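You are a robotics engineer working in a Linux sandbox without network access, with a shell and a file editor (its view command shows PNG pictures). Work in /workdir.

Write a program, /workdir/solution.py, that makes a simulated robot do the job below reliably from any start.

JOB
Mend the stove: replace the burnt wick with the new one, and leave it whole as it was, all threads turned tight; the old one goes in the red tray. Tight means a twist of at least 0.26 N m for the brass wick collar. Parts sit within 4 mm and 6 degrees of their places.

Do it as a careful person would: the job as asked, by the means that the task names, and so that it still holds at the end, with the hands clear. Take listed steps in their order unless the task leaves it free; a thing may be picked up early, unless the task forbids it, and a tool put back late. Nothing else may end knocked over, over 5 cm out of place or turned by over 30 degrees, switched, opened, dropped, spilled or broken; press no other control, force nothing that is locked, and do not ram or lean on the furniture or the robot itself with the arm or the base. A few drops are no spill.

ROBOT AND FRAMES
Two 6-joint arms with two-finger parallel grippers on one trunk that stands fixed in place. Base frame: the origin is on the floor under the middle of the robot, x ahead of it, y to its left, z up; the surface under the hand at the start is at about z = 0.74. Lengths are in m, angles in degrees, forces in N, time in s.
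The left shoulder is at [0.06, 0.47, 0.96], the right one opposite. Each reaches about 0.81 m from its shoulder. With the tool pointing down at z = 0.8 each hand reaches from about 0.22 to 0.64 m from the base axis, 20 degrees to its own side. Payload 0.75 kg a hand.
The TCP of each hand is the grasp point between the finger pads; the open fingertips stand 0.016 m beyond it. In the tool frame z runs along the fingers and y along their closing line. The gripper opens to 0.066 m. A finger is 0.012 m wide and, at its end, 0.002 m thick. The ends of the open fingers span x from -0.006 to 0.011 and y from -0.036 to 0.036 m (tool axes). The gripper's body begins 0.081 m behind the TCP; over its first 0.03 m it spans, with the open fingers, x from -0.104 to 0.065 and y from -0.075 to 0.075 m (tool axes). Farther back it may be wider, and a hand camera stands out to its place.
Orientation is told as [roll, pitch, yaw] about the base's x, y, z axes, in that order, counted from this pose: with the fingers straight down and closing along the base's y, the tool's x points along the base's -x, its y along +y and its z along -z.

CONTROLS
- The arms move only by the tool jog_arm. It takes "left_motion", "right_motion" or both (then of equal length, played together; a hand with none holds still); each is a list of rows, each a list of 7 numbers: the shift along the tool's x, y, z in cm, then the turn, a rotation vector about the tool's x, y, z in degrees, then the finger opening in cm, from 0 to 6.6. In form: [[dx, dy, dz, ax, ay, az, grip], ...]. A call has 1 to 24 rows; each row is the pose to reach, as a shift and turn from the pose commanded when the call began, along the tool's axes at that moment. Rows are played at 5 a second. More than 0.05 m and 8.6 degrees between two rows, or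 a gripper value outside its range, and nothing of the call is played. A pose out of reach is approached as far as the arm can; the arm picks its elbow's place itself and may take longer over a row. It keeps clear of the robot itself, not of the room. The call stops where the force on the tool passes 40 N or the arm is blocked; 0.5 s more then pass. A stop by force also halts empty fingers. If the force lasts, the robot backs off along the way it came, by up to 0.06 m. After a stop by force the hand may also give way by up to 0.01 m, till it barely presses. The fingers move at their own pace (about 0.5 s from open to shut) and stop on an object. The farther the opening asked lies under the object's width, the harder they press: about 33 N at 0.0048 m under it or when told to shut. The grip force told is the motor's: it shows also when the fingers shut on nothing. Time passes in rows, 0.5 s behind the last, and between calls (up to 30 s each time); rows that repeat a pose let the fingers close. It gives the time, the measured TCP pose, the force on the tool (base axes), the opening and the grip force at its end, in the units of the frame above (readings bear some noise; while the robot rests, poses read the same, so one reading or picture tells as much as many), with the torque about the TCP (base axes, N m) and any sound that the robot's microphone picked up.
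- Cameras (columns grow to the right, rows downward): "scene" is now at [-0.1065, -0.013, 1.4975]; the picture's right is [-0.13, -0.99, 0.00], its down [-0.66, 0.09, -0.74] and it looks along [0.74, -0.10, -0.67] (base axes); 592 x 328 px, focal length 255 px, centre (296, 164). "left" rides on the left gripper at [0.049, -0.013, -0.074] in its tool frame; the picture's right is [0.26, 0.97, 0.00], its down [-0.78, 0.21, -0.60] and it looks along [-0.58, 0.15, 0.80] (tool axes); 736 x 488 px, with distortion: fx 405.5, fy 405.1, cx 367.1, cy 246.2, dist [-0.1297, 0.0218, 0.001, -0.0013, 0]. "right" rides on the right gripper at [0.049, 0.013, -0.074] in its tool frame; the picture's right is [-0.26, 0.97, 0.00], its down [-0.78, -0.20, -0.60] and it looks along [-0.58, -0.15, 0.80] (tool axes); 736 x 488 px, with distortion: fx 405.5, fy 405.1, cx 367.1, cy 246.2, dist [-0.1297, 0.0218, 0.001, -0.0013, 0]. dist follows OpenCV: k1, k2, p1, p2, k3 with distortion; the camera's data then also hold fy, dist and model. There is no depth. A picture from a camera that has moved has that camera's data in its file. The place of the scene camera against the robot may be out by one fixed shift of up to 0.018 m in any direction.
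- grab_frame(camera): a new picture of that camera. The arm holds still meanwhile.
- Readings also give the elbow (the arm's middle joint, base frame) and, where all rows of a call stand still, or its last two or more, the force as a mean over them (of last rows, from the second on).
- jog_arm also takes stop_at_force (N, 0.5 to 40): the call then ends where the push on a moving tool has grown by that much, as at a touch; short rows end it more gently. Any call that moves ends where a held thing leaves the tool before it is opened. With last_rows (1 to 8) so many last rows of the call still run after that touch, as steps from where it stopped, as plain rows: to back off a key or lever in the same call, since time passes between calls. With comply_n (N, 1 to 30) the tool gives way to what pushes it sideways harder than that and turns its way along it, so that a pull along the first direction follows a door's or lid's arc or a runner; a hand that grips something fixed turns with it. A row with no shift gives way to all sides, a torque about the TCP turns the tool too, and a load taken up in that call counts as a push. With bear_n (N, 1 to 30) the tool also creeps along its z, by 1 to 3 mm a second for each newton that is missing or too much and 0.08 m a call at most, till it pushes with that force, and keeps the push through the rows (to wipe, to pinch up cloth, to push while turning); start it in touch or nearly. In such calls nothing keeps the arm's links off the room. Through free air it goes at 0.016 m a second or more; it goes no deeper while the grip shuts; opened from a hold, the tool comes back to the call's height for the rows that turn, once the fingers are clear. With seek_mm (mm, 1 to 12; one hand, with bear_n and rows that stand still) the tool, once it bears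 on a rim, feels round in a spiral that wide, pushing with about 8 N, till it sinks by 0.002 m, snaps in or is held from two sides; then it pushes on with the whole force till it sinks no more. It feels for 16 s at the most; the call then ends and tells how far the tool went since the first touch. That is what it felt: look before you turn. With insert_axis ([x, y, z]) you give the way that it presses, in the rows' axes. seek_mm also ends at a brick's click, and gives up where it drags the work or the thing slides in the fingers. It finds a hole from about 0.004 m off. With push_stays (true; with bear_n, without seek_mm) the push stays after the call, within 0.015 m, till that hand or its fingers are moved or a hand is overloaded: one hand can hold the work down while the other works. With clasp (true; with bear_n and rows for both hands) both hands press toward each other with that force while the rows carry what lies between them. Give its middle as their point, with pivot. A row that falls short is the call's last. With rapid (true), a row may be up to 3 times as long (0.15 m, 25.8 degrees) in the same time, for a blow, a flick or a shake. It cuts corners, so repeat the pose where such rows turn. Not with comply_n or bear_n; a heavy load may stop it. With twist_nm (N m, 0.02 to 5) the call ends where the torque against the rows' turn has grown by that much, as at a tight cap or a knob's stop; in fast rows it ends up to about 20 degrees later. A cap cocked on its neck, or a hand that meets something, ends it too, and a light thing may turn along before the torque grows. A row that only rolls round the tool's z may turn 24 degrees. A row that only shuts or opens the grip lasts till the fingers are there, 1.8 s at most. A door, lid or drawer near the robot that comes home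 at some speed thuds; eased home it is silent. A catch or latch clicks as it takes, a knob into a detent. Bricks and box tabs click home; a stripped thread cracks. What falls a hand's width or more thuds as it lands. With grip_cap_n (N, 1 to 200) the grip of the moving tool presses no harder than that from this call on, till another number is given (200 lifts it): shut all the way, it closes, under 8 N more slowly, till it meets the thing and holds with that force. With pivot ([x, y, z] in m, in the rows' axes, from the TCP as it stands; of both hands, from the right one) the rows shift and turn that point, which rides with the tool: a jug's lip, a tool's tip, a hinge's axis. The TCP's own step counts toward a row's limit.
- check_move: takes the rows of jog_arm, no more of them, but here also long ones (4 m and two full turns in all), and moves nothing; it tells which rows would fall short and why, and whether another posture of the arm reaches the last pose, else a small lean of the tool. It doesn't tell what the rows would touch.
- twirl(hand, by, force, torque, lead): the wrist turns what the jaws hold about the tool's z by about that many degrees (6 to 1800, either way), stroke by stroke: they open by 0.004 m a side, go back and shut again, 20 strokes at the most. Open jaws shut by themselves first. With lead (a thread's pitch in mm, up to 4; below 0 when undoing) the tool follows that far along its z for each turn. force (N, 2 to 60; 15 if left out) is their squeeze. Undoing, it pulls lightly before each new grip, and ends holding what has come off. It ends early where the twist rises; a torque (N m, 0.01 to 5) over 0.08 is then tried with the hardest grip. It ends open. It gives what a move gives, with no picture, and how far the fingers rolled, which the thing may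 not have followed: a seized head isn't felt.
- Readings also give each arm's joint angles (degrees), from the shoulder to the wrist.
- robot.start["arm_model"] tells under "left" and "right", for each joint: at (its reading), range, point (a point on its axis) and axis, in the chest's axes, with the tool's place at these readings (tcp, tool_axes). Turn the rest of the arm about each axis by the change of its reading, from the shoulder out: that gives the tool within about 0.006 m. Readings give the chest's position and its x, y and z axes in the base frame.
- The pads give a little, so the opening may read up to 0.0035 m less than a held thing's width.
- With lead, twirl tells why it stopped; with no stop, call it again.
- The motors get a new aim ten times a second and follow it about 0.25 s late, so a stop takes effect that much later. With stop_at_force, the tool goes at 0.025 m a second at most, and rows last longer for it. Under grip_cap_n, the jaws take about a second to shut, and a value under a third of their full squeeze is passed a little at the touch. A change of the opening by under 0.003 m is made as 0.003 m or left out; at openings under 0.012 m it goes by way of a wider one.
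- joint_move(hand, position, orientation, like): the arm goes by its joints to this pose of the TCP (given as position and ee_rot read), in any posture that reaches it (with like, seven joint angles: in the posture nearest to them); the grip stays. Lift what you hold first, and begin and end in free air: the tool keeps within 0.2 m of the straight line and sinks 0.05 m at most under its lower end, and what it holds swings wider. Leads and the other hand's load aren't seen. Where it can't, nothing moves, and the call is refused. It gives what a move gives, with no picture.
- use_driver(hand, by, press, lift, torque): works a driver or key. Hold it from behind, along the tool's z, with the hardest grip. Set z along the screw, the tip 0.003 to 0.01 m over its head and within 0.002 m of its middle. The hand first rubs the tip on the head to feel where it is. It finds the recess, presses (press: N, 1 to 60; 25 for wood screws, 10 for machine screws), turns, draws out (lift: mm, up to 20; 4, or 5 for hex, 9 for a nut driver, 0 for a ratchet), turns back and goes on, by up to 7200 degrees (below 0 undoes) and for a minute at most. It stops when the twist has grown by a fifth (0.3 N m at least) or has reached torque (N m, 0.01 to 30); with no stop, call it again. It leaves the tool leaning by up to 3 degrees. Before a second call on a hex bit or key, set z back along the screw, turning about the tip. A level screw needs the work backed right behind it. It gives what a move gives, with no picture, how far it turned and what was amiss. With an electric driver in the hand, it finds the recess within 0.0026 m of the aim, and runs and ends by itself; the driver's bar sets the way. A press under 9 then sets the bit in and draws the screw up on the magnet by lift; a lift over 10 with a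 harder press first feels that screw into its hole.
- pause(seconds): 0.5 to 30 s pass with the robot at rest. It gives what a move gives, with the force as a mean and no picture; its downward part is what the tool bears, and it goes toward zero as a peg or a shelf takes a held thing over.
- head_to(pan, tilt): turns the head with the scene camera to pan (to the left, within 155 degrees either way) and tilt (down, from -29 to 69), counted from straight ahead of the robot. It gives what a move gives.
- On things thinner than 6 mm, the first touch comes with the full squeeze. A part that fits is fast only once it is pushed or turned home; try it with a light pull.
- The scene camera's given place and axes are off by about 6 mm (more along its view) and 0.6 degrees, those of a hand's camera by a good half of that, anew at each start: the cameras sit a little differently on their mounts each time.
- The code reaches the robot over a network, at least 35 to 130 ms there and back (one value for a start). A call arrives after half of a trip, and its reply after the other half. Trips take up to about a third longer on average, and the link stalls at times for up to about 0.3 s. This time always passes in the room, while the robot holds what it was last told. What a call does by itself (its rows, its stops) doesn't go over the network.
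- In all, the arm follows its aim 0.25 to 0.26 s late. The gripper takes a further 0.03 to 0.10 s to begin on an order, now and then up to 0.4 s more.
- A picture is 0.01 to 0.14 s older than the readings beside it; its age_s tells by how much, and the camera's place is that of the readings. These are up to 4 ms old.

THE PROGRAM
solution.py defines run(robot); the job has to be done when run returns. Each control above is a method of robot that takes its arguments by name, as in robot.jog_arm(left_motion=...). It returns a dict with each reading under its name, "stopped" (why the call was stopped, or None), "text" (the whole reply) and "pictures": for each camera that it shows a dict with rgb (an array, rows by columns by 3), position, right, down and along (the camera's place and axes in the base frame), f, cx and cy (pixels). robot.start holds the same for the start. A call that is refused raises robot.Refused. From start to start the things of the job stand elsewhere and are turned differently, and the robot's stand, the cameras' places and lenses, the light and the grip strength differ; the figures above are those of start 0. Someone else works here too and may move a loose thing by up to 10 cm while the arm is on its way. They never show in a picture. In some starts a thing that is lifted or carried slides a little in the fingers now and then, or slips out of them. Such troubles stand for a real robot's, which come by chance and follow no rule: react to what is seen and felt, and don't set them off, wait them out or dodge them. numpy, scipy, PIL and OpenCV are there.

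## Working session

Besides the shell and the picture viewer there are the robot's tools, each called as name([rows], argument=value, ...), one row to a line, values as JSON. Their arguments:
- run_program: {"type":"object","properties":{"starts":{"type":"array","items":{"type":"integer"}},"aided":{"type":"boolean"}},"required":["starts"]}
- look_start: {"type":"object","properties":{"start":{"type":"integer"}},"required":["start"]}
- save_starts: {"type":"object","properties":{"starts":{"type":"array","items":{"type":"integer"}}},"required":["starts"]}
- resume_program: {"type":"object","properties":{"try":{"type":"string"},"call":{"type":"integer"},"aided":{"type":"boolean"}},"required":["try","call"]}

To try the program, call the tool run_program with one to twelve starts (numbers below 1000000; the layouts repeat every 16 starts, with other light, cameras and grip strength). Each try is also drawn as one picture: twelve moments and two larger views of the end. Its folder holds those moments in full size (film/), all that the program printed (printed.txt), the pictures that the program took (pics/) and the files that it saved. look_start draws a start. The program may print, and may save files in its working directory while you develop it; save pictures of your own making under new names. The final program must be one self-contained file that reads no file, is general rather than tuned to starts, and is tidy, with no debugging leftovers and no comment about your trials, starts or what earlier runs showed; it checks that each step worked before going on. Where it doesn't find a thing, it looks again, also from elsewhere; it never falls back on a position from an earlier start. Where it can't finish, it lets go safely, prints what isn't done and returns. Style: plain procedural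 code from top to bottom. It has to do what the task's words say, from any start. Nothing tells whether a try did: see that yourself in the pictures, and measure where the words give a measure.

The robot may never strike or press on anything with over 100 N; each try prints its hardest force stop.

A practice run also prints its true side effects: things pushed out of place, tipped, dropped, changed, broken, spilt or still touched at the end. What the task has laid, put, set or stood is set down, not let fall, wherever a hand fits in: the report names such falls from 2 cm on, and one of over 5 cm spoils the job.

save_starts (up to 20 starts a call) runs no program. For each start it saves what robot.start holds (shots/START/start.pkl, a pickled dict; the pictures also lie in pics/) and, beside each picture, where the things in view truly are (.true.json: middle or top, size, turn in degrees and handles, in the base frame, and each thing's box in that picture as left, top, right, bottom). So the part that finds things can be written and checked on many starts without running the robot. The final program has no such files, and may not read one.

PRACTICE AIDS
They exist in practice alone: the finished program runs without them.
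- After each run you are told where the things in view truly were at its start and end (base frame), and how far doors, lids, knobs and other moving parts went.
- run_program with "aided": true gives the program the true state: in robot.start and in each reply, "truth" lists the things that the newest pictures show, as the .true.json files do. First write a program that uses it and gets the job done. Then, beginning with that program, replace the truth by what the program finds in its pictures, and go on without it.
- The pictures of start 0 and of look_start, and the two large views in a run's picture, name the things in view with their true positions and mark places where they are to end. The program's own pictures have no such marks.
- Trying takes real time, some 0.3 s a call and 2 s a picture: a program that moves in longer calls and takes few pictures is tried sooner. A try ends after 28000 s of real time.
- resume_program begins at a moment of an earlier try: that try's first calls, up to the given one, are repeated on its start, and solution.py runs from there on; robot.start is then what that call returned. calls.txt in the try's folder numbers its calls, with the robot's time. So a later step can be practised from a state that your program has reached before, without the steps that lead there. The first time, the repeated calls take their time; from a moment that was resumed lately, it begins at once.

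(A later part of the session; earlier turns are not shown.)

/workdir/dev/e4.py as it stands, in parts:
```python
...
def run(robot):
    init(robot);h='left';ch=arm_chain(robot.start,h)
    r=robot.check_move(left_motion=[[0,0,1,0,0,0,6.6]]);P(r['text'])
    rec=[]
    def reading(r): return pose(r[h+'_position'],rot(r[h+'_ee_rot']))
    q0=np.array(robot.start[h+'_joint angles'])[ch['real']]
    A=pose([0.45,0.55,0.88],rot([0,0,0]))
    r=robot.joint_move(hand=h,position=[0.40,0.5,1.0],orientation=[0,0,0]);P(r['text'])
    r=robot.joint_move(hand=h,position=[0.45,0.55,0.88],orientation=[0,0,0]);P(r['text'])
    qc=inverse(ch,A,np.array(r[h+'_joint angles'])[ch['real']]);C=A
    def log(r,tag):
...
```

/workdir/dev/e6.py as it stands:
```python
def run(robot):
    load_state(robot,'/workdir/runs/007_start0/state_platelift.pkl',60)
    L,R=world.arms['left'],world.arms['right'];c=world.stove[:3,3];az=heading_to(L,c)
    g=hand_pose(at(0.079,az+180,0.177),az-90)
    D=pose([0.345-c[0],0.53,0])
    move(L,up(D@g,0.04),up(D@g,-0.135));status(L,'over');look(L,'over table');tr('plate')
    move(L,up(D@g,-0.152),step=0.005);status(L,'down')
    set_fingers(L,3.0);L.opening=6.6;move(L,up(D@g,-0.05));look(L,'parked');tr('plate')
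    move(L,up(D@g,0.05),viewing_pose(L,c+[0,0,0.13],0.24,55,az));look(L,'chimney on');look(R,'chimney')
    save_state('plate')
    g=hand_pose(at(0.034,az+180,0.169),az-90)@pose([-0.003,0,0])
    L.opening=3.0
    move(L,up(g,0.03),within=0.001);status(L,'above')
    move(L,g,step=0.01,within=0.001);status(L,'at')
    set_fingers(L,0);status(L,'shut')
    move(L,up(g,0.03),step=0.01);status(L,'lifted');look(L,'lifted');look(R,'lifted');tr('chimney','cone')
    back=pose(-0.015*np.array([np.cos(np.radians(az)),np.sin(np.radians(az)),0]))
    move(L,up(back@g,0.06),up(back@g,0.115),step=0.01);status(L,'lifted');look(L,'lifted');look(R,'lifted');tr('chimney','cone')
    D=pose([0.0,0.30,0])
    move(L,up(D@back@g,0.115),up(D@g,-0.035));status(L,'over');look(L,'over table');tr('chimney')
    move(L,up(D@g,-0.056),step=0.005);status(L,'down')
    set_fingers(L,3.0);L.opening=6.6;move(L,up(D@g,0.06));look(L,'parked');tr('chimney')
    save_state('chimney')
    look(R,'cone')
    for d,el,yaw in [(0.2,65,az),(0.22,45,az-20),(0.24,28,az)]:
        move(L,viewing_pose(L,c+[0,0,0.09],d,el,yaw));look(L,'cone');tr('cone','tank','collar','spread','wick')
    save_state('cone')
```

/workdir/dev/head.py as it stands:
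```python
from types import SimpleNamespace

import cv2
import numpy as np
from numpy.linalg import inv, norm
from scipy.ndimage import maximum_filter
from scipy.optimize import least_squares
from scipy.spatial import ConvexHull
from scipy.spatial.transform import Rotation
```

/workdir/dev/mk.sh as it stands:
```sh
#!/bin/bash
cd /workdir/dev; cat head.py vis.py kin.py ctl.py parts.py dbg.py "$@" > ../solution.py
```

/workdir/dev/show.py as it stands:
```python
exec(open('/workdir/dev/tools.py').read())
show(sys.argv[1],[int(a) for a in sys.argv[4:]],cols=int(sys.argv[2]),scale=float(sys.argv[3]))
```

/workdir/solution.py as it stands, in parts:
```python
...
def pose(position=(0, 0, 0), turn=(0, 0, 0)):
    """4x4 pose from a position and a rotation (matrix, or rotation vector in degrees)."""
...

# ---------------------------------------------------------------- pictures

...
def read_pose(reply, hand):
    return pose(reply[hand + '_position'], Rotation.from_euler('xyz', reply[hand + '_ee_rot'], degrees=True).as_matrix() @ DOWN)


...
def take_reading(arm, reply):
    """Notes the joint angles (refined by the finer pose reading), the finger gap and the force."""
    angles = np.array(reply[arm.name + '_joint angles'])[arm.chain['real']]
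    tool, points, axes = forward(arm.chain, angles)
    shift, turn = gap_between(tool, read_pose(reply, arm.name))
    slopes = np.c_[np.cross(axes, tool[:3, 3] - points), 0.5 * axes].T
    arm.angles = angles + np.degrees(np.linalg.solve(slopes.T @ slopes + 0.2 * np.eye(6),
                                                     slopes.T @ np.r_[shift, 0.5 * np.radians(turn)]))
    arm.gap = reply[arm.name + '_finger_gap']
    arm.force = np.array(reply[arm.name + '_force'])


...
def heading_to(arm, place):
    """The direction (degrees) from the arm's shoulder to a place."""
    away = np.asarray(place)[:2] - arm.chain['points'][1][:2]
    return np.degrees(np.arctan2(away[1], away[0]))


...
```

```bash
cd /workdir; python3 - <<'EOF'
s=open('dev/e6.py').read()
s=s.replace("D=pose([0.345-c[0],0.53,0])","""def carry(p):
        return pose([p[0],p[1],c[2]],[0,0,heading_to(L,p)-az])@pose(-c)
    D=carry([0.345,c[1]+0.53])""").replace("D=pose([0.0,0.30,0])","D=carry([0.55,c[1]+0.30])")
open('dev/e6.py','w').write(s)
EOF
cat > dev/mock.py <<'EOF'
import sys,pickle,os,runpy,numpy as np
from scipy.spatial.transform import Rotation
def make(ns,start):
    class Robot:
        class Refused(Exception): pass
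        def __init__(s): s.start=start;s.t=0
        def reply(s):
            r=dict(stopped=None,time_s=round(s.t,1),pictures=start['pictures'])
            for h,a in ns['world'].arms.items():
                T=ns['forward'](a.chain,a.aim)[0];q=np.zeros(7);q[a.chain['real']]=a.aim
                r.update({h+'_position':T[:3,3],h+'_ee_rot':Rotation.from_matrix(T[:3,:3]@ns['DOWN']).as_euler('xyz',degrees=True),h+'_joint angles':q,h+'_finger_gap':a.opening/100,h+'_force':[0,0,0]})
            return r
        def __getattr__(s,k):
            def f(**kw):
                for m in('left_motion','right_motion'):
                    if m in kw: s.t+=0.6+0.2*len(kw[m])
                return s.reply()
            return f
    return Robot()
os.makedirs('/tmp/mock',exist_ok=True);os.chdir('/tmp/mock');os.system('rm -f *.txt')
ns={};exec(compile(open('/workdir/solution.py').read(),'solution.py','exec'),ns)
r=make(ns,pickle.load(open(f'/workdir/shots/{sys.argv[1] if len(sys.argv)>1 else 0}/start.pkl','rb')));ns['run'](r);print('mock ok, sim time',r.t)
EOF
dev/mk.sh e6.py; python3 dev/mock.py 2>&1 | tail -3
```

```text
mock ok, sim time 55.0
```

resume_program(try="runs/007_start0", call=60, aided=true)

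```text
start 0: the program ran to its end; ended at 175 s after 37 calls; force stops 0; side effects: none; picture: runs/009_start0/film.png
truly, at the start (base frame, m): new wick middle [0.382, 0.047, 0.763], turned -6.0 degrees; flame spreader middle [0.55, 0.15, 0.86], turned -90.0 degrees; burner cone middle [0.55, 0.15, 0.844], turned -90.0 degrees; stove chimney middle [0.55, 0.15, 0.85], turned -90.0 degrees; stove top plate middle [0.55, 0.15, 0.902], turned -90.0 degrees; iron pan rest middle [0.55, 0.15, 0.913], turned -90.0 degrees; stove scrap top [0.544, -0.225, 0.744], turned -123.0 degrees; red tray middle [0.544, -0.225, 0.755], turned -123.0 degrees; paraffin stove tank middle [0.538, 0.151, 0.799], turned -90.0 degrees
truly, at the end (base frame, m): new wick middle [0.382, 0.047, 0.763], turned -6.0 degrees; flame spreader middle [0.55, 0.15, 0.86], turned -90.0 degrees; burner cone middle [0.55, 0.15, 0.844], turned -90.0 degrees; stove chimney middle [0.551, 0.45, 0.794], turned -60.0 degrees; stove top plate middle [0.341, 0.682, 0.75], turned -16.0 degrees; iron pan rest middle [0.501, 0.669, 0.754], turned -90.0 degrees; stove scrap top [0.544, -0.225, 0.744], turned -123.0 degrees; paraffin stove tank middle [0.539, 0.151, 0.799], turned -90.0 degrees; red tray middle [0.544, -0.225, 0.755], turned -123.0 degrees; paraffin stove leaflet middle [0.818, 0.174, 0.873], turned -85.0 degrees
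```

```bash
cd /workdir; R=$(ls runs | tail -1); echo $R; cat runs/$R/dbg.txt | cut -c1-170; head -20 runs/$R/times.txt | cut -d' ' -f1-4 | tr '\n' ';'; echo; cat runs/$R/follow.txt | cut -c1-150;  python3 dev/show.py $R 3 0.7 3 4 5 7 8 11 12 13 14
```

```text
009_start0
over call 62 t 116.3 [276.7 628.8 780.8] [ -0.6   0.1 -53.4] err [-4.4 -1.8 -1.1] [-0.2  0.5  0.6] F [-0.6 -0.2 -2.8] gap 0.0048 trim [-0.06 -0.15  0.19  0.24 -0.2   0.13
  look 1 left over table call 63 t 116.3
   truth stove top plate [0.338, 0.681, 0.763] size [0.164, 0.164, 0.02] yaw -16.0 tilt 2 [0.749, 0.777]
down call 64 t 118.9 [279.3 630.  764.9] [  0.    0.1 -53.5] err [-1.8 -0.7  0.1] [0.  0.  0.5] F [-0.1 -0.9  0.5] gap 0.0048 trim [-0.06 -0.15  0.19  0.24 -0.2   0.13]
  look 2 left parked call 67 t 123.1
   truth stove top plate [0.341, 0.682, 0.75] size [0.164, 0.164, 0.02] yaw -16.0 tilt 0 [0.74, 0.76]
  look 3 left chimney on call 70 t 130.4
  look 4 right chimney call 71 t 130.4
STATE plate call 71
above call 75 t 140.2 [520.8 163.1 938.7] [  -0.2    0.1 -123.5] err [ 0.5 -0.2 -0.1] [ 0.2  0.1 -0.2] F [ 1.8 -1.1 -0.1] gap 0.0298 trim [ 0.05 -0.14 -0.2  -0.04  0.16 -
at call 77 t 144.2 [519.9 163.3 909.2] [  -0.1   -0.1 -123.5] err [-0.4  0.   0.4] [-0.   0.1 -0.1] F [ 0.2 -0.5  0.6] gap 0.0298 trim [ 0.02 -0.17 -0.1   0.08  0.28 -0.0
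shut call 78 t 145.9 [518.8 164.8 909.4] [  -0.6    0.1 -123.5] err [-1.5  1.5  0.5] [ 0.4  0.4 -0.1] F [-3.2  2.2 -0.1] gap 0.0036 trim [ 0.02 -0.17 -0.1   0.08  0.28 -0
lifted call 79 t 148.3 [518.5 164.8 935.6] [  -0.9    0.  -123.4] err [-1.8  1.6 -3.2] [ 0.5  0.8 -0. ] F [-0.7  0.7 -2.2] gap 0.0036 trim [ 0.02 -0.17 -0.1   0.08  0.28 
  look 5 left lifted call 80 t 148.3
  look 6 right lifted call 81 t 148.3
   truth burner cone [0.55, 0.15, 0.844] size [0.08, 0.08, 0.083] yaw -90.0 tilt 0 [0.803, 0.886]
   truth stove chimney [0.55, 0.15, 0.876] size [0.204, 0.138, 0.108] yaw -91.0 tilt 0 [0.822, 0.931]
lifted call 82 t 152.3 [ 506.5  172.8 1021.3] [  -0.9   -0.1 -123.4] err [-1.2  1.3 -2.5] [ 0.4  0.8 -0. ] F [-1.7  2.1 -3.9] gap 0.0036 trim [ 0.02 -0.17 -0.1   0.08  0.
  look 7 left lifted call 83 t 152.3
  look 8 right lifted call 84 t 152.3
   truth burner cone [0.55, 0.15, 0.844] size [0.08, 0.08, 0.083] yaw -90.0 tilt 0 [0.803, 0.886]
   truth stove chimney [0.538, 0.158, 0.962] size [0.204, 0.138, 0.108] yaw -91.0 tilt 0 [0.907, 1.017]
over call 85 t 157.9 [513.1 446.3 871.7] [ -0.8   0.  -92.5] err [-2.8  0.7 -2.2] [0.  0.8 0.2] F [-1.5  0.4 -3.2] gap 0.0034 trim [ 0.02 -0.17 -0.1   0.08  0.28 -0.01]
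  look 9 left over table call 86 t 157.9
   truth stove chimney [0.548, 0.45, 0.813] size [0.204, 0.138, 0.108] yaw -60.0 tilt 1 [0.758, 0.868]
down call 87 t 160.7 [515.2 445.9 852.7] [ -0.4  -0.1 -92.6] err [-0.7  0.3 -0.1] [-0.1  0.4  0.1] F [ 2.6 -0.5 -1.9] gap 0.0034 trim [ 0.02 -0.17 -0.1   0.08  0.28 -0.01
  look 10 left parked call 90 t 164.9
   truth stove chimney [0.551, 0.45, 0.794] size [0.204, 0.138, 0.108] yaw -60.0 tilt 0 [0.74, 0.848]
STATE chimney call 90
  look 11 right cone call 91 t 164.9
  look 12 left cone call 93 t 169.1
   truth new wick [0.382, 0.047, 0.763] size [0.047, 0.047, 0.046] yaw -6.0 tilt 0 [0.74, 0.786]
   truth flame spreader [0.55, 0.15, 0.86] size [0.045, 0.045, 0.04] yaw -90.0 tilt 0 [0.84, 0.88]
   truth burner cone [0.55, 0.15, 0.844] size [0.08, 0.08, 0.083] yaw -90.0 tilt 0 [0.803, 0.886]
   truth paraffin stove tank [0.539, 0.151, 0.799] size [0.174, 0.195, 0.118] yaw -90.0 tilt 0 [0.74, 0.858]
  look 13 left cone call 95 t 171.9
   truth new wick [0.382, 0.047, 0.763] size [0.047, 0.047, 0.046] yaw -6.0 tilt 0 [0.74, 0.786]
   truth flame spreader [0.55, 0.15, 0.86] size [0.045, 0.045, 0.04] yaw -90.0 tilt 0 [0.84, 0.88]
   truth burner cone [0.55, 0.15, 0.844] size [0.08, 0.08, 0.083] yaw -90.0 tilt 0 [0.803, 0.886]
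   truth paraffin stove tank [0.539, 0.151, 0.799] size [0.174, 0.195, 0.118] yaw -90.0 tilt 0 [0.74, 0.858]
  look 14 left cone call 97 t 174.4
   truth new wick [0.382, 0.047, 0.763] size [0.047, 0.047, 0.046] yaw -6.0 tilt 0 [0.74, 0.786]
   truth flame spreader [0.55, 0.15, 0.86] size [0.045, 0.045, 0.04] yaw -90.0 tilt 0 [0.84, 0.88]
   truth burner cone [0.55, 0.15, 0.844] size [0.08, 0.08, 0.083] yaw -90.0 tilt 0 [0.803, 0.886]
   truth paraffin stove tank [0.539, 0.151, 0.799] size [0.174, 0.195, 0.118] yaw -90.0 tilt 0 [0.74, 0.858]
STATE cone call 97
61 jog_arm 8.61 114.10;62 jog_arm 3.21 2.20;63 grab_frame 1.72 0.00;64 jog_arm 3.03 2.60;65 jog_arm 1.19 1.60;66 jog_arm 1.74 2.60;67 grab_frame 1.57 0.00;68 jog_arm 3.80 5.70;69 jog_arm 1.41 1.60;70 grab_frame 1.73 0.00;71 grab_frame 1.46 0.00;72 jog_arm 3.11 4.20;73 jog_arm 1.41 1.90;74 jog_arm 1.56 1.90;75 jog_arm 1.82 1.80;76 jog_arm 2.99 2.20;77 jog_arm 2.35 1.80;78 jog_arm 2.58 1.70;79 jog_arm 5.12 2.40;80 grab_frame 1.31 0.00;
62 l n=28 last=[-0.    4.9   0.61 -0.01 -5.51  0.02] err=[-0.17 -0.09  0.57 -0.23  0.09  0.62] lag=[ 0.1  -0.64 -0.64  0.47 -0.29 -0.49] q=[-37.  12. 
64 l n=5 last=[-0.    0.89  0.01 -0.   -0.9   0.  ] err=[-0.07 -0.21  0.39 -0.12 -0.19  0.52] lag=[ 0.01 -0.52 -0.44  0.37 -0.01 -0.39] q=[-37.  16. 1
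66 l n=6 last=[ 0.   -3.15 -1.43  0.01  4.58 -0.01] err=[ 0.02 -0.16  0.23 -0.14  0.    0.39] lag=[-0.08 -0.56 -0.43  0.39 -0.2  -0.26] q=[-37.  -3. 1
69 l n=25 last=[ 1.61  4.91 -8.26  0.05  3.46  1.91] err=[ 0.05 -0.23  0.5   0.16  0.01  0.16] lag=[-0.12 -0.95 -0.81  0.09 -0.2  -0.04] q=[ 33.  29. 
72 l n=12 last=[-0.01  1.5  -1.8   0.1   0.15 -6.85] err=[-0.19  0.17  0.43  0.2  -0.54  0.56] lag=[ 0.12 -1.48 -0.76  0.05  0.34 -0.44] q=[ 34.  44. 
73 l n=2 last=[ 0.19 -0.17 -0.43 -0.2   0.54 -0.56] err=[ 0.03 -0.07  0.21  0.15 -0.05 -0.08] lag=[ 0.06 -1.38 -0.88 -0.06  0.29 -0.24] q=[ 34.  44.  
74 l n=2 last=[-0.03  0.07 -0.21 -0.15  0.05  0.08] err=[ 0.02 -0.12 -0.16  0.01  0.15 -0.13] lag=[ 0.05 -1.27 -0.68 -0.04  0.12 -0.13] q=[ 34.  44.  
75 l n=2 last=[-0.02  0.12  0.16 -0.01 -0.15  0.13] err=[ 0.02  0.38 -0.66 -0.1   0.46 -0.13] lag=[ 0.03 -1.67 -0.05  0.06 -0.3  -0.02] q=[ 34.  44.  
76 l n=4 last=[ 0.    0.23  1.49 -0.   -1.72  0.  ] err=[ 0.03  0.04 -0.12 -0.14 -0.16 -0.18] lag=[ 0.02 -1.34 -0.59  0.1   0.31  0.02] q=[ 34.  44.  
77 l n=2 last=[-0.03 -0.04  0.12  0.14  0.16  0.18] err=[-0.01 -0.03 -0.02  0.09  0.12 -0.16] lag=[ 0.04 -1.3  -0.6  -0.02  0.16  0.15] q=[ 34.  44.  
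79 l n=5 last=[ 0.   -0.03 -1.38  0.    1.41 -0.  ] err=[-0.03  0.31  0.06 -0.02  0.58 -0.06] lag=[ 0.05 -1.64 -0.67  0.1  -0.3   0.04] q=[ 34.  44.  
82 l n=11 last=[ 0.    1.05 -3.74 -0.    2.69 -0.  ] err=[-0.07  0.34 -0.14  0.09  0.68 -0.06] lag=[ 0.1  -1.65 -0.46 -0.02 -0.4   0.05] q=[ 34.  43. 
85 l n=19 last=[-0.    2.08  1.05 -0.   -3.13  0.  ] err=[-0.07  0.16  0.2  -0.01  0.41  0.12] lag=[ 0.09 -1.29 -0.77  0.08 -0.13 -0.14] q=[  3.  26. 
87 l n=6 last=[-0.    0.39  0.25 -0.   -0.63  0.  ] err=[-0.07  0.1  -0.15  0.09  0.42 -0.01] lag=[ 0.09 -1.23 -0.41 -0.02 -0.14 -0.  ] q=[  3.  28.  
89 l n=6 last=[ 0.   -1.   -2.99  0.    3.99 -0.  ] err=[-0.07 -0.13 -0.04 -0.1   0.15  0.04] lag=[ 0.1  -1.   -0.57  0.18  0.13 -0.05] q=[  3.  20.  
92 l n=12 last=[  2.01   6.76 -12.     0.76   6.29   6.16] err=[ 0.18 -0.1   0.95 -0.12 -0.44 -0.12] lag=[-0.15 -1.2  -1.5   0.19  0.78  0.11] q=[ 34.
94 l n=6 last=[-1.45 -3.77  6.92  1.78 -6.77 -6.25] err=[ 0.05  0.08 -0.18 -0.22  0.38  0.44] lag=[-0.03 -1.3  -0.46  0.31 -0.14 -0.45] q=[ 28.  25.  
96 l n=5 last=[ 1.87 -2.94  6.92 -3.08 -8.31  9.01] err=[-0.11 -0.3  -0.14  0.16  0.68 -0.32] lag=[ 0.14 -0.81 -0.54 -0.08 -0.53  0.31] q=[ 33.  10. 1
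```

View /workdir/pics/m.png

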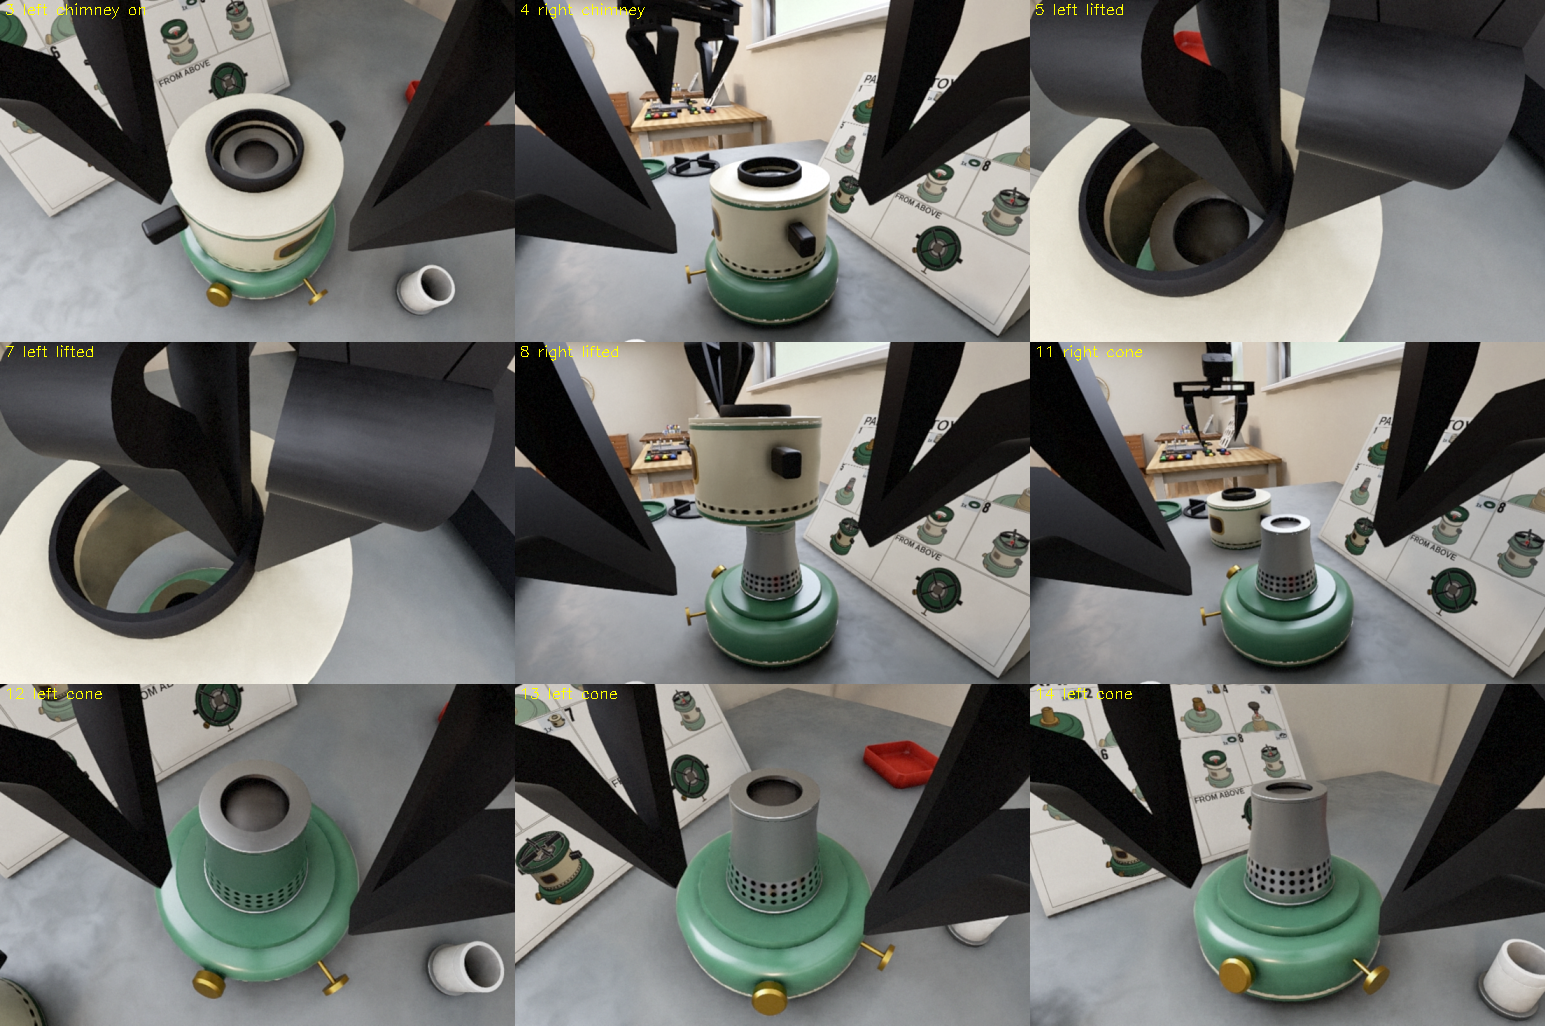

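```bash
cd /workdir && ls . dev runs && wc -l dev/*.py && cat dev/head.py dev/vis.py
```

```text
.:
dev
pics
runs
shots
solution.py
start0

dev:
base.py
ctl.py
dbg.py
e2.py
e3.py
e4.py
e5.py
e6.py
fing.py
fing2.py
g1.pkl
geo.py
head.py
k1.pkl
kin.py
mk.sh
mock.py
mont.py
mounts.pkl
parts.py
show.py
t1.py
t2.py
t3.py
t4.py
t5.py
t6.py
tools.py
vis.py

runs:
002_start4
003_start0
004_start4
005_start1
005_start2
005_start5
005_start7
006_start1
006_start5
007_start0
008_start0
009_start0
   64 dev/base.py
  241 dev/ctl.py
   45 dev/dbg.py
   15 dev/e2.py
   24 dev/e3.py
   36 dev/e4.py
   45 dev/e5.py
   29 dev/e6.py
   31 dev/fing.py
   78 dev/fing2.py
   13 dev/geo.py
    9 dev/head.py
   43 dev/kin.py
   22 dev/mock.py
   15 dev/mont.py
   12 dev/parts.py
    2 dev/show.py
   11 dev/t1.py
   14 dev/t2.py
   15 dev/t3.py
   12 dev/t4.py
    8 dev/t5.py
   10 dev/t6.py
   74 dev/tools.py
  277 dev/vis.py
 1145 total
from types import SimpleNamespace

import cv2
import numpy as np
from numpy.linalg import inv, norm
from scipy.ndimage import maximum_filter
from scipy.optimize import least_squares
from scipy.spatial import ConvexHull
from scipy.spatial.transform import Rotation
# ---------------------------------------------------------------- poses

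def pose(position=(0, 0, 0), turn=(0, 0, 0)):
    """4x4 pose from a position and a rotation (matrix, or rotation vector in degrees)."""
    out = np.eye(4)
    turn = np.asarray(turn, float)
    out[:3, :3] = turn if turn.ndim == 2 else Rotation.from_rotvec(turn, degrees=True).as_matrix()
    out[:3, 3] = position
    return out


def apply(frame, points):
    return np.asarray(points, float) @ frame[:3, :3].T + frame[:3, 3]


def turn_of(frame):
    return Rotation.from_matrix(frame[:3, :3]).as_rotvec(degrees=True)


def unit(vectors):
    return vectors / (norm(vectors, axis=-1, keepdims=True) + 1e-12)


# ---------------------------------------------------------------- solids

COLOURS = dict(table=(135, 135, 135), green=(58, 118, 88), cream=(200, 190, 160), black=(26, 26, 28),
               brass=(165, 120, 40), steel=(100, 100, 105), white=(215, 210, 202), burnt=(70, 55, 40),
               red=(150, 25, 20), pit=(20, 18, 15), unknown=(np.nan,) * 3)


def turned(*profile, at=np.eye(4)):
    """Solid of revolution from (radius mm, height mm, colour of the face up to the next point)."""
    points = np.array([p[:2] for p in profile], float) / 1000
    step = np.diff(points, axis=0)
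    return dict(at=at, points=points, normals=unit(np.c_[step[:, 1], -step[:, 0]]),
                colours=np.array([COLOURS[p[2]] for p in profile[:-1]], float))


def hull(corners, colour, at=np.eye(4)):
    """Convex solid from its corners in mm."""
    shape = ConvexHull(np.array(corners, float) / 1000)
    edges = sorted(tuple(np.intersect1d(shape.simplices[a], shape.simplices[b]))
                   for a in range(len(shape.simplices)) for b in shape.neighbors[a]
                   if a < b and shape.equations[a, :3] @ shape.equations[b, :3] < 0.99)
    return dict(at=at, planes=np.unique(shape.equations.round(7), axis=0), edges=shape.points[np.array(edges)],
                colour=np.array(COLOURS[colour], float))


def box(xs, ys, zs, colour, at=np.eye(4)):
    return hull([(x, y, z) for x in xs for y in ys for z in zs], colour, at)


def moved(frame, solids):
    return [dict(solid, at=frame @ solid['at']) for solid in solids]


def hit_turned(solid, eye, rays):
    """Depth, normal and colour where rays meet a solid of revolution, in its own frame."""
    (r0, z0), (r1, z1) = solid['points'][:-1].T, solid['points'][1:].T
    dx, dy, dz = rays.T[:, :, None]
    flat = np.abs(z1 - z0) < 1e-6
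    slope = (r1 - r0) / np.where(flat, 1, z1 - z0)
    reach = r0 + slope * (eye[2] - z0)
    a = dx * dx + dy * dy - (slope * dz) ** 2
    b = eye[0] * dx + eye[1] * dy - reach * slope * dz
    c = eye[0] ** 2 + eye[1] ** 2 - reach ** 2
    with np.errstate(invalid='ignore', divide='ignore'):
        root = np.sqrt(b * b - a * c)
        depths = np.full(a.shape, np.inf)
        for t in ((-b - root) / a, (-b + root) / a):
            z = eye[2] + t * dz
            depths = np.where(~flat & (t > 0) & (t < depths) & ((z - z0) * (z - z1) <= 0), t, depths)
        t = (z0 - eye[2]) / dz
        r = np.hypot(eye[0] + t * dx, eye[1] + t * dy)
        depths = np.where(flat & (t > 0) & ((r - r0) * (r - r1) <= 0), t, depths)
    face, depth = depths.argmin(1), depths.min(1)
    outward = unit((eye + np.minimum(depth, 9)[:, None] * rays)[:, :2])
    normals = solid['normals'][face]
    return depth, np.c_[outward * normals[:, :1], normals[:, 1]], solid['colours'][face]


def hit_hull(solid, eye, rays):
    """Depth, normal and colour where rays meet a convex solid, in its own frame."""
    planes = solid['planes']
    rate = rays @ planes[:, :3].T
    t = -(planes[:, :3] @ eye + planes[:, 3]) / np.where(np.abs(rate) < 1e-9, 1e-9, rate)
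    entries = np.where(rate < 0, t, -np.inf)
    enter, leave = entries.max(1), np.where(rate >= 0, t, np.inf).min(1)
    depth = np.where((enter < leave) & (leave > 0), np.maximum(enter, 0), np.inf)
    return depth, planes[entries.argmax(1), :3], np.tile(solid['colour'], (len(rays), 1))


def cast(solids, rays, up):
    """Depth and shaded colour seen along rays; solids, rays and up are in the camera's frame."""
    depth = np.full(len(rays), np.inf)
    colour = np.tile(np.array(COLOURS['table'], float), (len(rays), 1))
    for solid in solids:
        axes = solid['at'][:3, :3]
        hit = hit_turned if 'points' in solid else hit_hull
        d, normals, c = hit(solid, -solid['at'][:3, 3] @ axes, rays @ axes)
        nearer = d < depth
        depth[nearer] = d[nearer]
        colour[nearer] = (c * (0.65 + 0.35 * (normals @ (up @ axes)))[:, None])[nearer]
    return depth, colour


def edge_points(solid, spacing):
    """Points and tangents on a solid's creases and outline, about `spacing` radians of view apart."""
    frame = solid['at']
    eye = -frame[:3, 3] @ frame[:3, :3]
    points, tangents, lines = [], [], list(solid.get('edges', []))
    if 'points' in solid:
        for r, z in dict.fromkeys(map(tuple, solid['points'])):
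            if r > 0:
                count = int(np.clip(2 * np.pi * r / (spacing * norm(eye - (0, 0, z))), 16, 200))
                angle = np.arange(count) * 2 * np.pi / count
                points.append(np.c_[r * np.cos(angle), r * np.sin(angle), np.full(count, z)])
                tangents.append(np.c_[-np.sin(angle), np.cos(angle), np.zeros(count)])
        for (r0, z0), (r1, z1), (nr, nz) in zip(solid['points'], solid['points'][1:], solid['normals']):
            cosine = (nr * r0 + nz * (z0 - eye[2])) / (nr * norm(eye[:2]) + 1e-12)
            if abs(cosine) < 1:
                for angle in np.arctan2(eye[1], eye[0]) + np.array([-1, 1]) * np.arccos(cosine):
                    lines.append(np.array([[r * np.cos(angle), r * np.sin(angle), z] for r, z in ((r0, z0), (r1, z1))]))
    for a, b in lines:
        across = norm(np.cross(unit(a - eye), unit(b - eye)))
        count = int(round(across / spacing))
        if count:
            points.append(a + (b - a) * ((np.arange(count) + 0.5) / count)[:, None])
            tangents.append(np.tile(unit(b - a), (count, 1)))
    if not points:
        return np.zeros((0, 3)), np.zeros((0, 3))
    return apply(frame, np.vstack(points)), np.vstack(tangents) @ frame[:3, :3].T


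# ---------------------------------------------------------------- pictures

OPPONENT = np.array([[1 / 3, 1 / 3, 1 / 3], [-1.2, 1.2, 0], [0.6, 0.6, -1.2]])


def prepare(picture):
    """Adds the lens data and colour gradients that edge fitting needs."""
    rgb = np.asarray(picture['rgb'], np.float32)
    view = dict(rgb=rgb, focal=np.array([picture['f'], picture.get('fy', picture['f'])]),
                centre=np.array([picture['cx'], picture['cy']]), dist=np.array(picture.get('dist', np.zeros(5)), float))
    light = cv2.GaussianBlur(rgb.mean(2), (0, 0), 8)[..., None] + 0.25 * np.percentile(rgb, 75)
    for name, blur in (('fine', 0.9), ('coarse', 2.2)):
        smooth = cv2.GaussianBlur(rgb, (0, 0), blur) @ OPPONENT.T.astype(np.float32)
        view[name] = [g * (2.5 * blur + 1) / light for g in np.gradient(smooth, axis=(1, 0))]
    return view


def project(view, points):
    xy = points[..., :2] / np.maximum(points[..., 2:], 1e-3)
    x, y = xy[..., 0], xy[..., 1]
    k1, k2, p1, p2, k3 = view['dist']
    rr = np.minimum(x * x + y * y, 2.5)
    radial = 1 + rr * (k1 + rr * (k2 + rr * k3))
    bent = np.stack([x * radial + 2 * p1 * x * y + p2 * (rr + 2 * x * x),
                     y * radial + 2 * p2 * x * y + p1 * (rr + 2 * y * y)], -1)
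    return bent * view['focal'] + view['centre']


def rays_through(view, pixels):
    (fx, fy), (cx, cy) = view['focal'], view['centre']
    lens = np.array([[fx, 0, cx], [0, fy, cy], [0, 0, 1]])
    flat = cv2.undistortPoints(np.array(pixels, float).reshape(-1, 1, 2), lens, view['dist'])[:, 0]
    return np.c_[flat, np.ones(len(flat))]


def in_picture(view, pixels, margin=3):
    height, width = view['rgb'].shape[:2]
    return ((pixels > margin) & (pixels < np.array([width, height]) - 1 - margin)).all(-1)


def visible_edges(view, solids, others, up, gap=7):
    """The edge points of solids that should show: 3D point, normal in the picture, expected colour step."""
    found = [edge_points(solid, gap / view['focal'][0]) for solid in solids]
    points, tangents = (np.vstack(part) for part in zip(*found))
    pixels = project(view, points)
    keep = in_picture(view, pixels) & (points[:, 2] > 0.02)
    points, tangents, pixels = points[keep], tangents[keep], pixels[keep]
    normals = unit(project(view, points + 1e-4 * tangents) - pixels) @ [[0, 1], [-1, 0]]
    rays = points / points[:, 2:]
    aside = np.c_[1.2 * normals / view['focal'], np.zeros(len(points))]
    keep = cast(solids + others, rays, up)[0] > points[:, 2] - 0.0015
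    points, normals, rays, aside = points[keep], normals[keep], rays[keep], aside[keep]
    colour = cast(solids + others, np.vstack([rays + aside, rays - aside]), up)[1].reshape(2, -1, 3)
    step = (colour[0] - colour[1]) @ OPPONENT.T / (colour.mean((0, 2)) + 35)[:, None]
    keep = norm(step, axis=1) > 0.2
    return points[keep], normals[keep], unit(step[keep])


def response(view, scale, pixels, normals, steps):
    """How strongly the picture shows the expected colour step across each edge point (rows) at its pixels."""
    x, y = np.ascontiguousarray(np.moveaxis(pixels, -1, 0), np.float32)
    gx, gy = ((cv2.remap(g, x, y, cv2.INTER_LINEAR) * steps[:, None]).sum(-1) for g in view[scale])
    across = gx * normals[:, :1] + gy * normals[:, 1:]
    along = gy * normals[:, :1] - gx * normals[:, 1:]
    return across - 0.7 * np.abs(along)


def freedoms(frame, shifts, turns):
    """One-sigma displacements (m, degrees) along and about a frame's axes, as twists."""
    axes, origin = frame[:3, :3].T, frame[:3, 3]
    twists = [np.r_[s * axis, 0, 0, 0] for s, axis in zip(np.broadcast_to(shifts, 3), axes) if s]
    twists += [np.radians(s) * np.r_[np.cross(origin, axis), axis]
               for s, axis in zip(np.broadcast_to(turns, 3), axes) if s]
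    return np.array(twists).reshape(-1, 6)


def displacement(free, amounts, pivot):
    """The rigid motion that these amounts of the freedoms make, exact at the pivot."""
    twist = amounts @ free
    turn = Rotation.from_rotvec(twist[3:]).as_matrix()
    return pose(pivot + twist[:3] + np.cross(twist[3:], pivot) - turn @ pivot, turn)


def image_motion(view, points, free):
    """Pixels that each point moves per unit of each freedom."""
    shifted = points + 1e-3 * (free[:, None, :3] + np.cross(free[:, None, 3:], points))
    return np.moveaxis(project(view, shifted) - project(view, points), 0, -1) * 1e3


def refine(view, solids, others, up, free, pivot, amounts, reaches):
    """Pulls the model's edges onto the picture's; gives the amounts, the share that matched and its count."""
    share, count, spread = 0.0, 0, np.eye(len(free))
    for reach in reaches:
        motion = displacement(free, amounts, pivot)
        points, normals, steps = visible_edges(view, moved(motion, solids), others, up)
        if len(points) < 8:
            return amounts, 0.0, 0, spread
        offsets = np.linspace(-reach, reach, 2 * int(max(2 * reach, 6)) + 1)
        pixels = project(view, points)
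        profile = response(view, 'coarse' if reach > 7 else 'fine',
                           pixels[:, None] + offsets[:, None] * normals[:, None], normals, steps)
        peaks = np.where((profile[:, 1:-1] >= profile[:, :-2]) & (profile[:, 1:-1] > profile[:, 2:]), profile[:, 1:-1], 0)
        best = (np.sqrt(np.maximum(peaks, 0)) * np.exp(-0.5 * (offsets[1:-1] / reach) ** 2)).argmax(1)
        rows = np.arange(len(points))
        before, at, after = (profile[rows, best + k] for k in range(3))
        between = np.clip(0.5 * (before - after) / np.minimum(before - 2 * at + after, -1e-6), -1, 1)
        miss = offsets[best + 1] + between * (offsets[1] - offsets[0])
        strength = np.clip((peaks[rows, best] - 0.03) / 0.15, 0, 1)
        slopes = np.einsum('nak,na->nk', image_motion(view, points, free), normals)
        change, width = np.zeros(len(free)), max(0.6, reach / 4)
        for _ in range(6):
            weights = strength / (1 + ((miss - slopes @ change) / width) ** 2) ** 2 / (2 * width) ** 2
            spread = inv(slopes.T @ (weights[:, None] * slopes) + np.eye(len(free)))
            change = spread @ (slopes.T @ (weights * miss) - amounts)
        amounts = amounts + change
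        matched = strength * np.exp(-0.5 * ((miss - slopes @ change) / 1.0) ** 2)
        share, count = matched.mean(), matched.sum()
    return amounts, share, count, spread


def fit(view, solids, others, up, free, pivot, tries=3):
    """The displacement within the freedoms that lays the solids on the picture (all in the camera's frame)."""
    points, normals, steps = visible_edges(view, solids, others, up)
    if len(points) < 8:
        return dict(motion=np.eye(4), share=0.0, count=0, amounts=np.zeros(len(free)))
    pick = np.linspace(0, len(points) - 1, min(len(points), 250)).astype(int)
    points, normals, steps = points[pick], normals[pick], steps[pick]
    slopes = image_motion(view, points, free)
    drift = slopes.mean(0)
    scatter = drift @ drift.T + np.eye(2)
    span = np.clip(3 * np.sqrt(np.diag(scatter)), 3, 110)
    grid = np.stack(np.meshgrid(*(np.arange(-(s // 3), s // 3 + 1) * 3 for s in span)), -1)
    shifts = grid.reshape(-1, 2)
    guesses = shifts @ inv(scatter) @ drift
    pixels = project(view, points)[:, None] + np.einsum('nak,gk->nga', slopes, guesses)
    scores = np.tanh(response(view, 'coarse', pixels, normals, steps) / 0.2).mean(0)
    scores = (scores - 0.004 * (guesses ** 2).sum(1)).reshape(grid.shape[:2])
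    tops = np.flatnonzero(scores == maximum_filter(scores, 3))
    results = [refine(view, solids, others, up, free, pivot, guesses[k], (10, 7, 4))
               for k in tops[np.argsort(-scores.ravel()[tops])][:tries]]
    amounts = max(results, key=lambda r: r[1] - 0.002 * r[0] @ r[0])[0]
    amounts, share, count, spread = refine(view, solids, others, up, free, pivot, amounts, (5, 3, 2.5, 2))
    return dict(motion=displacement(free, amounts, pivot), share=share, count=count, amounts=amounts, spread=spread)
```

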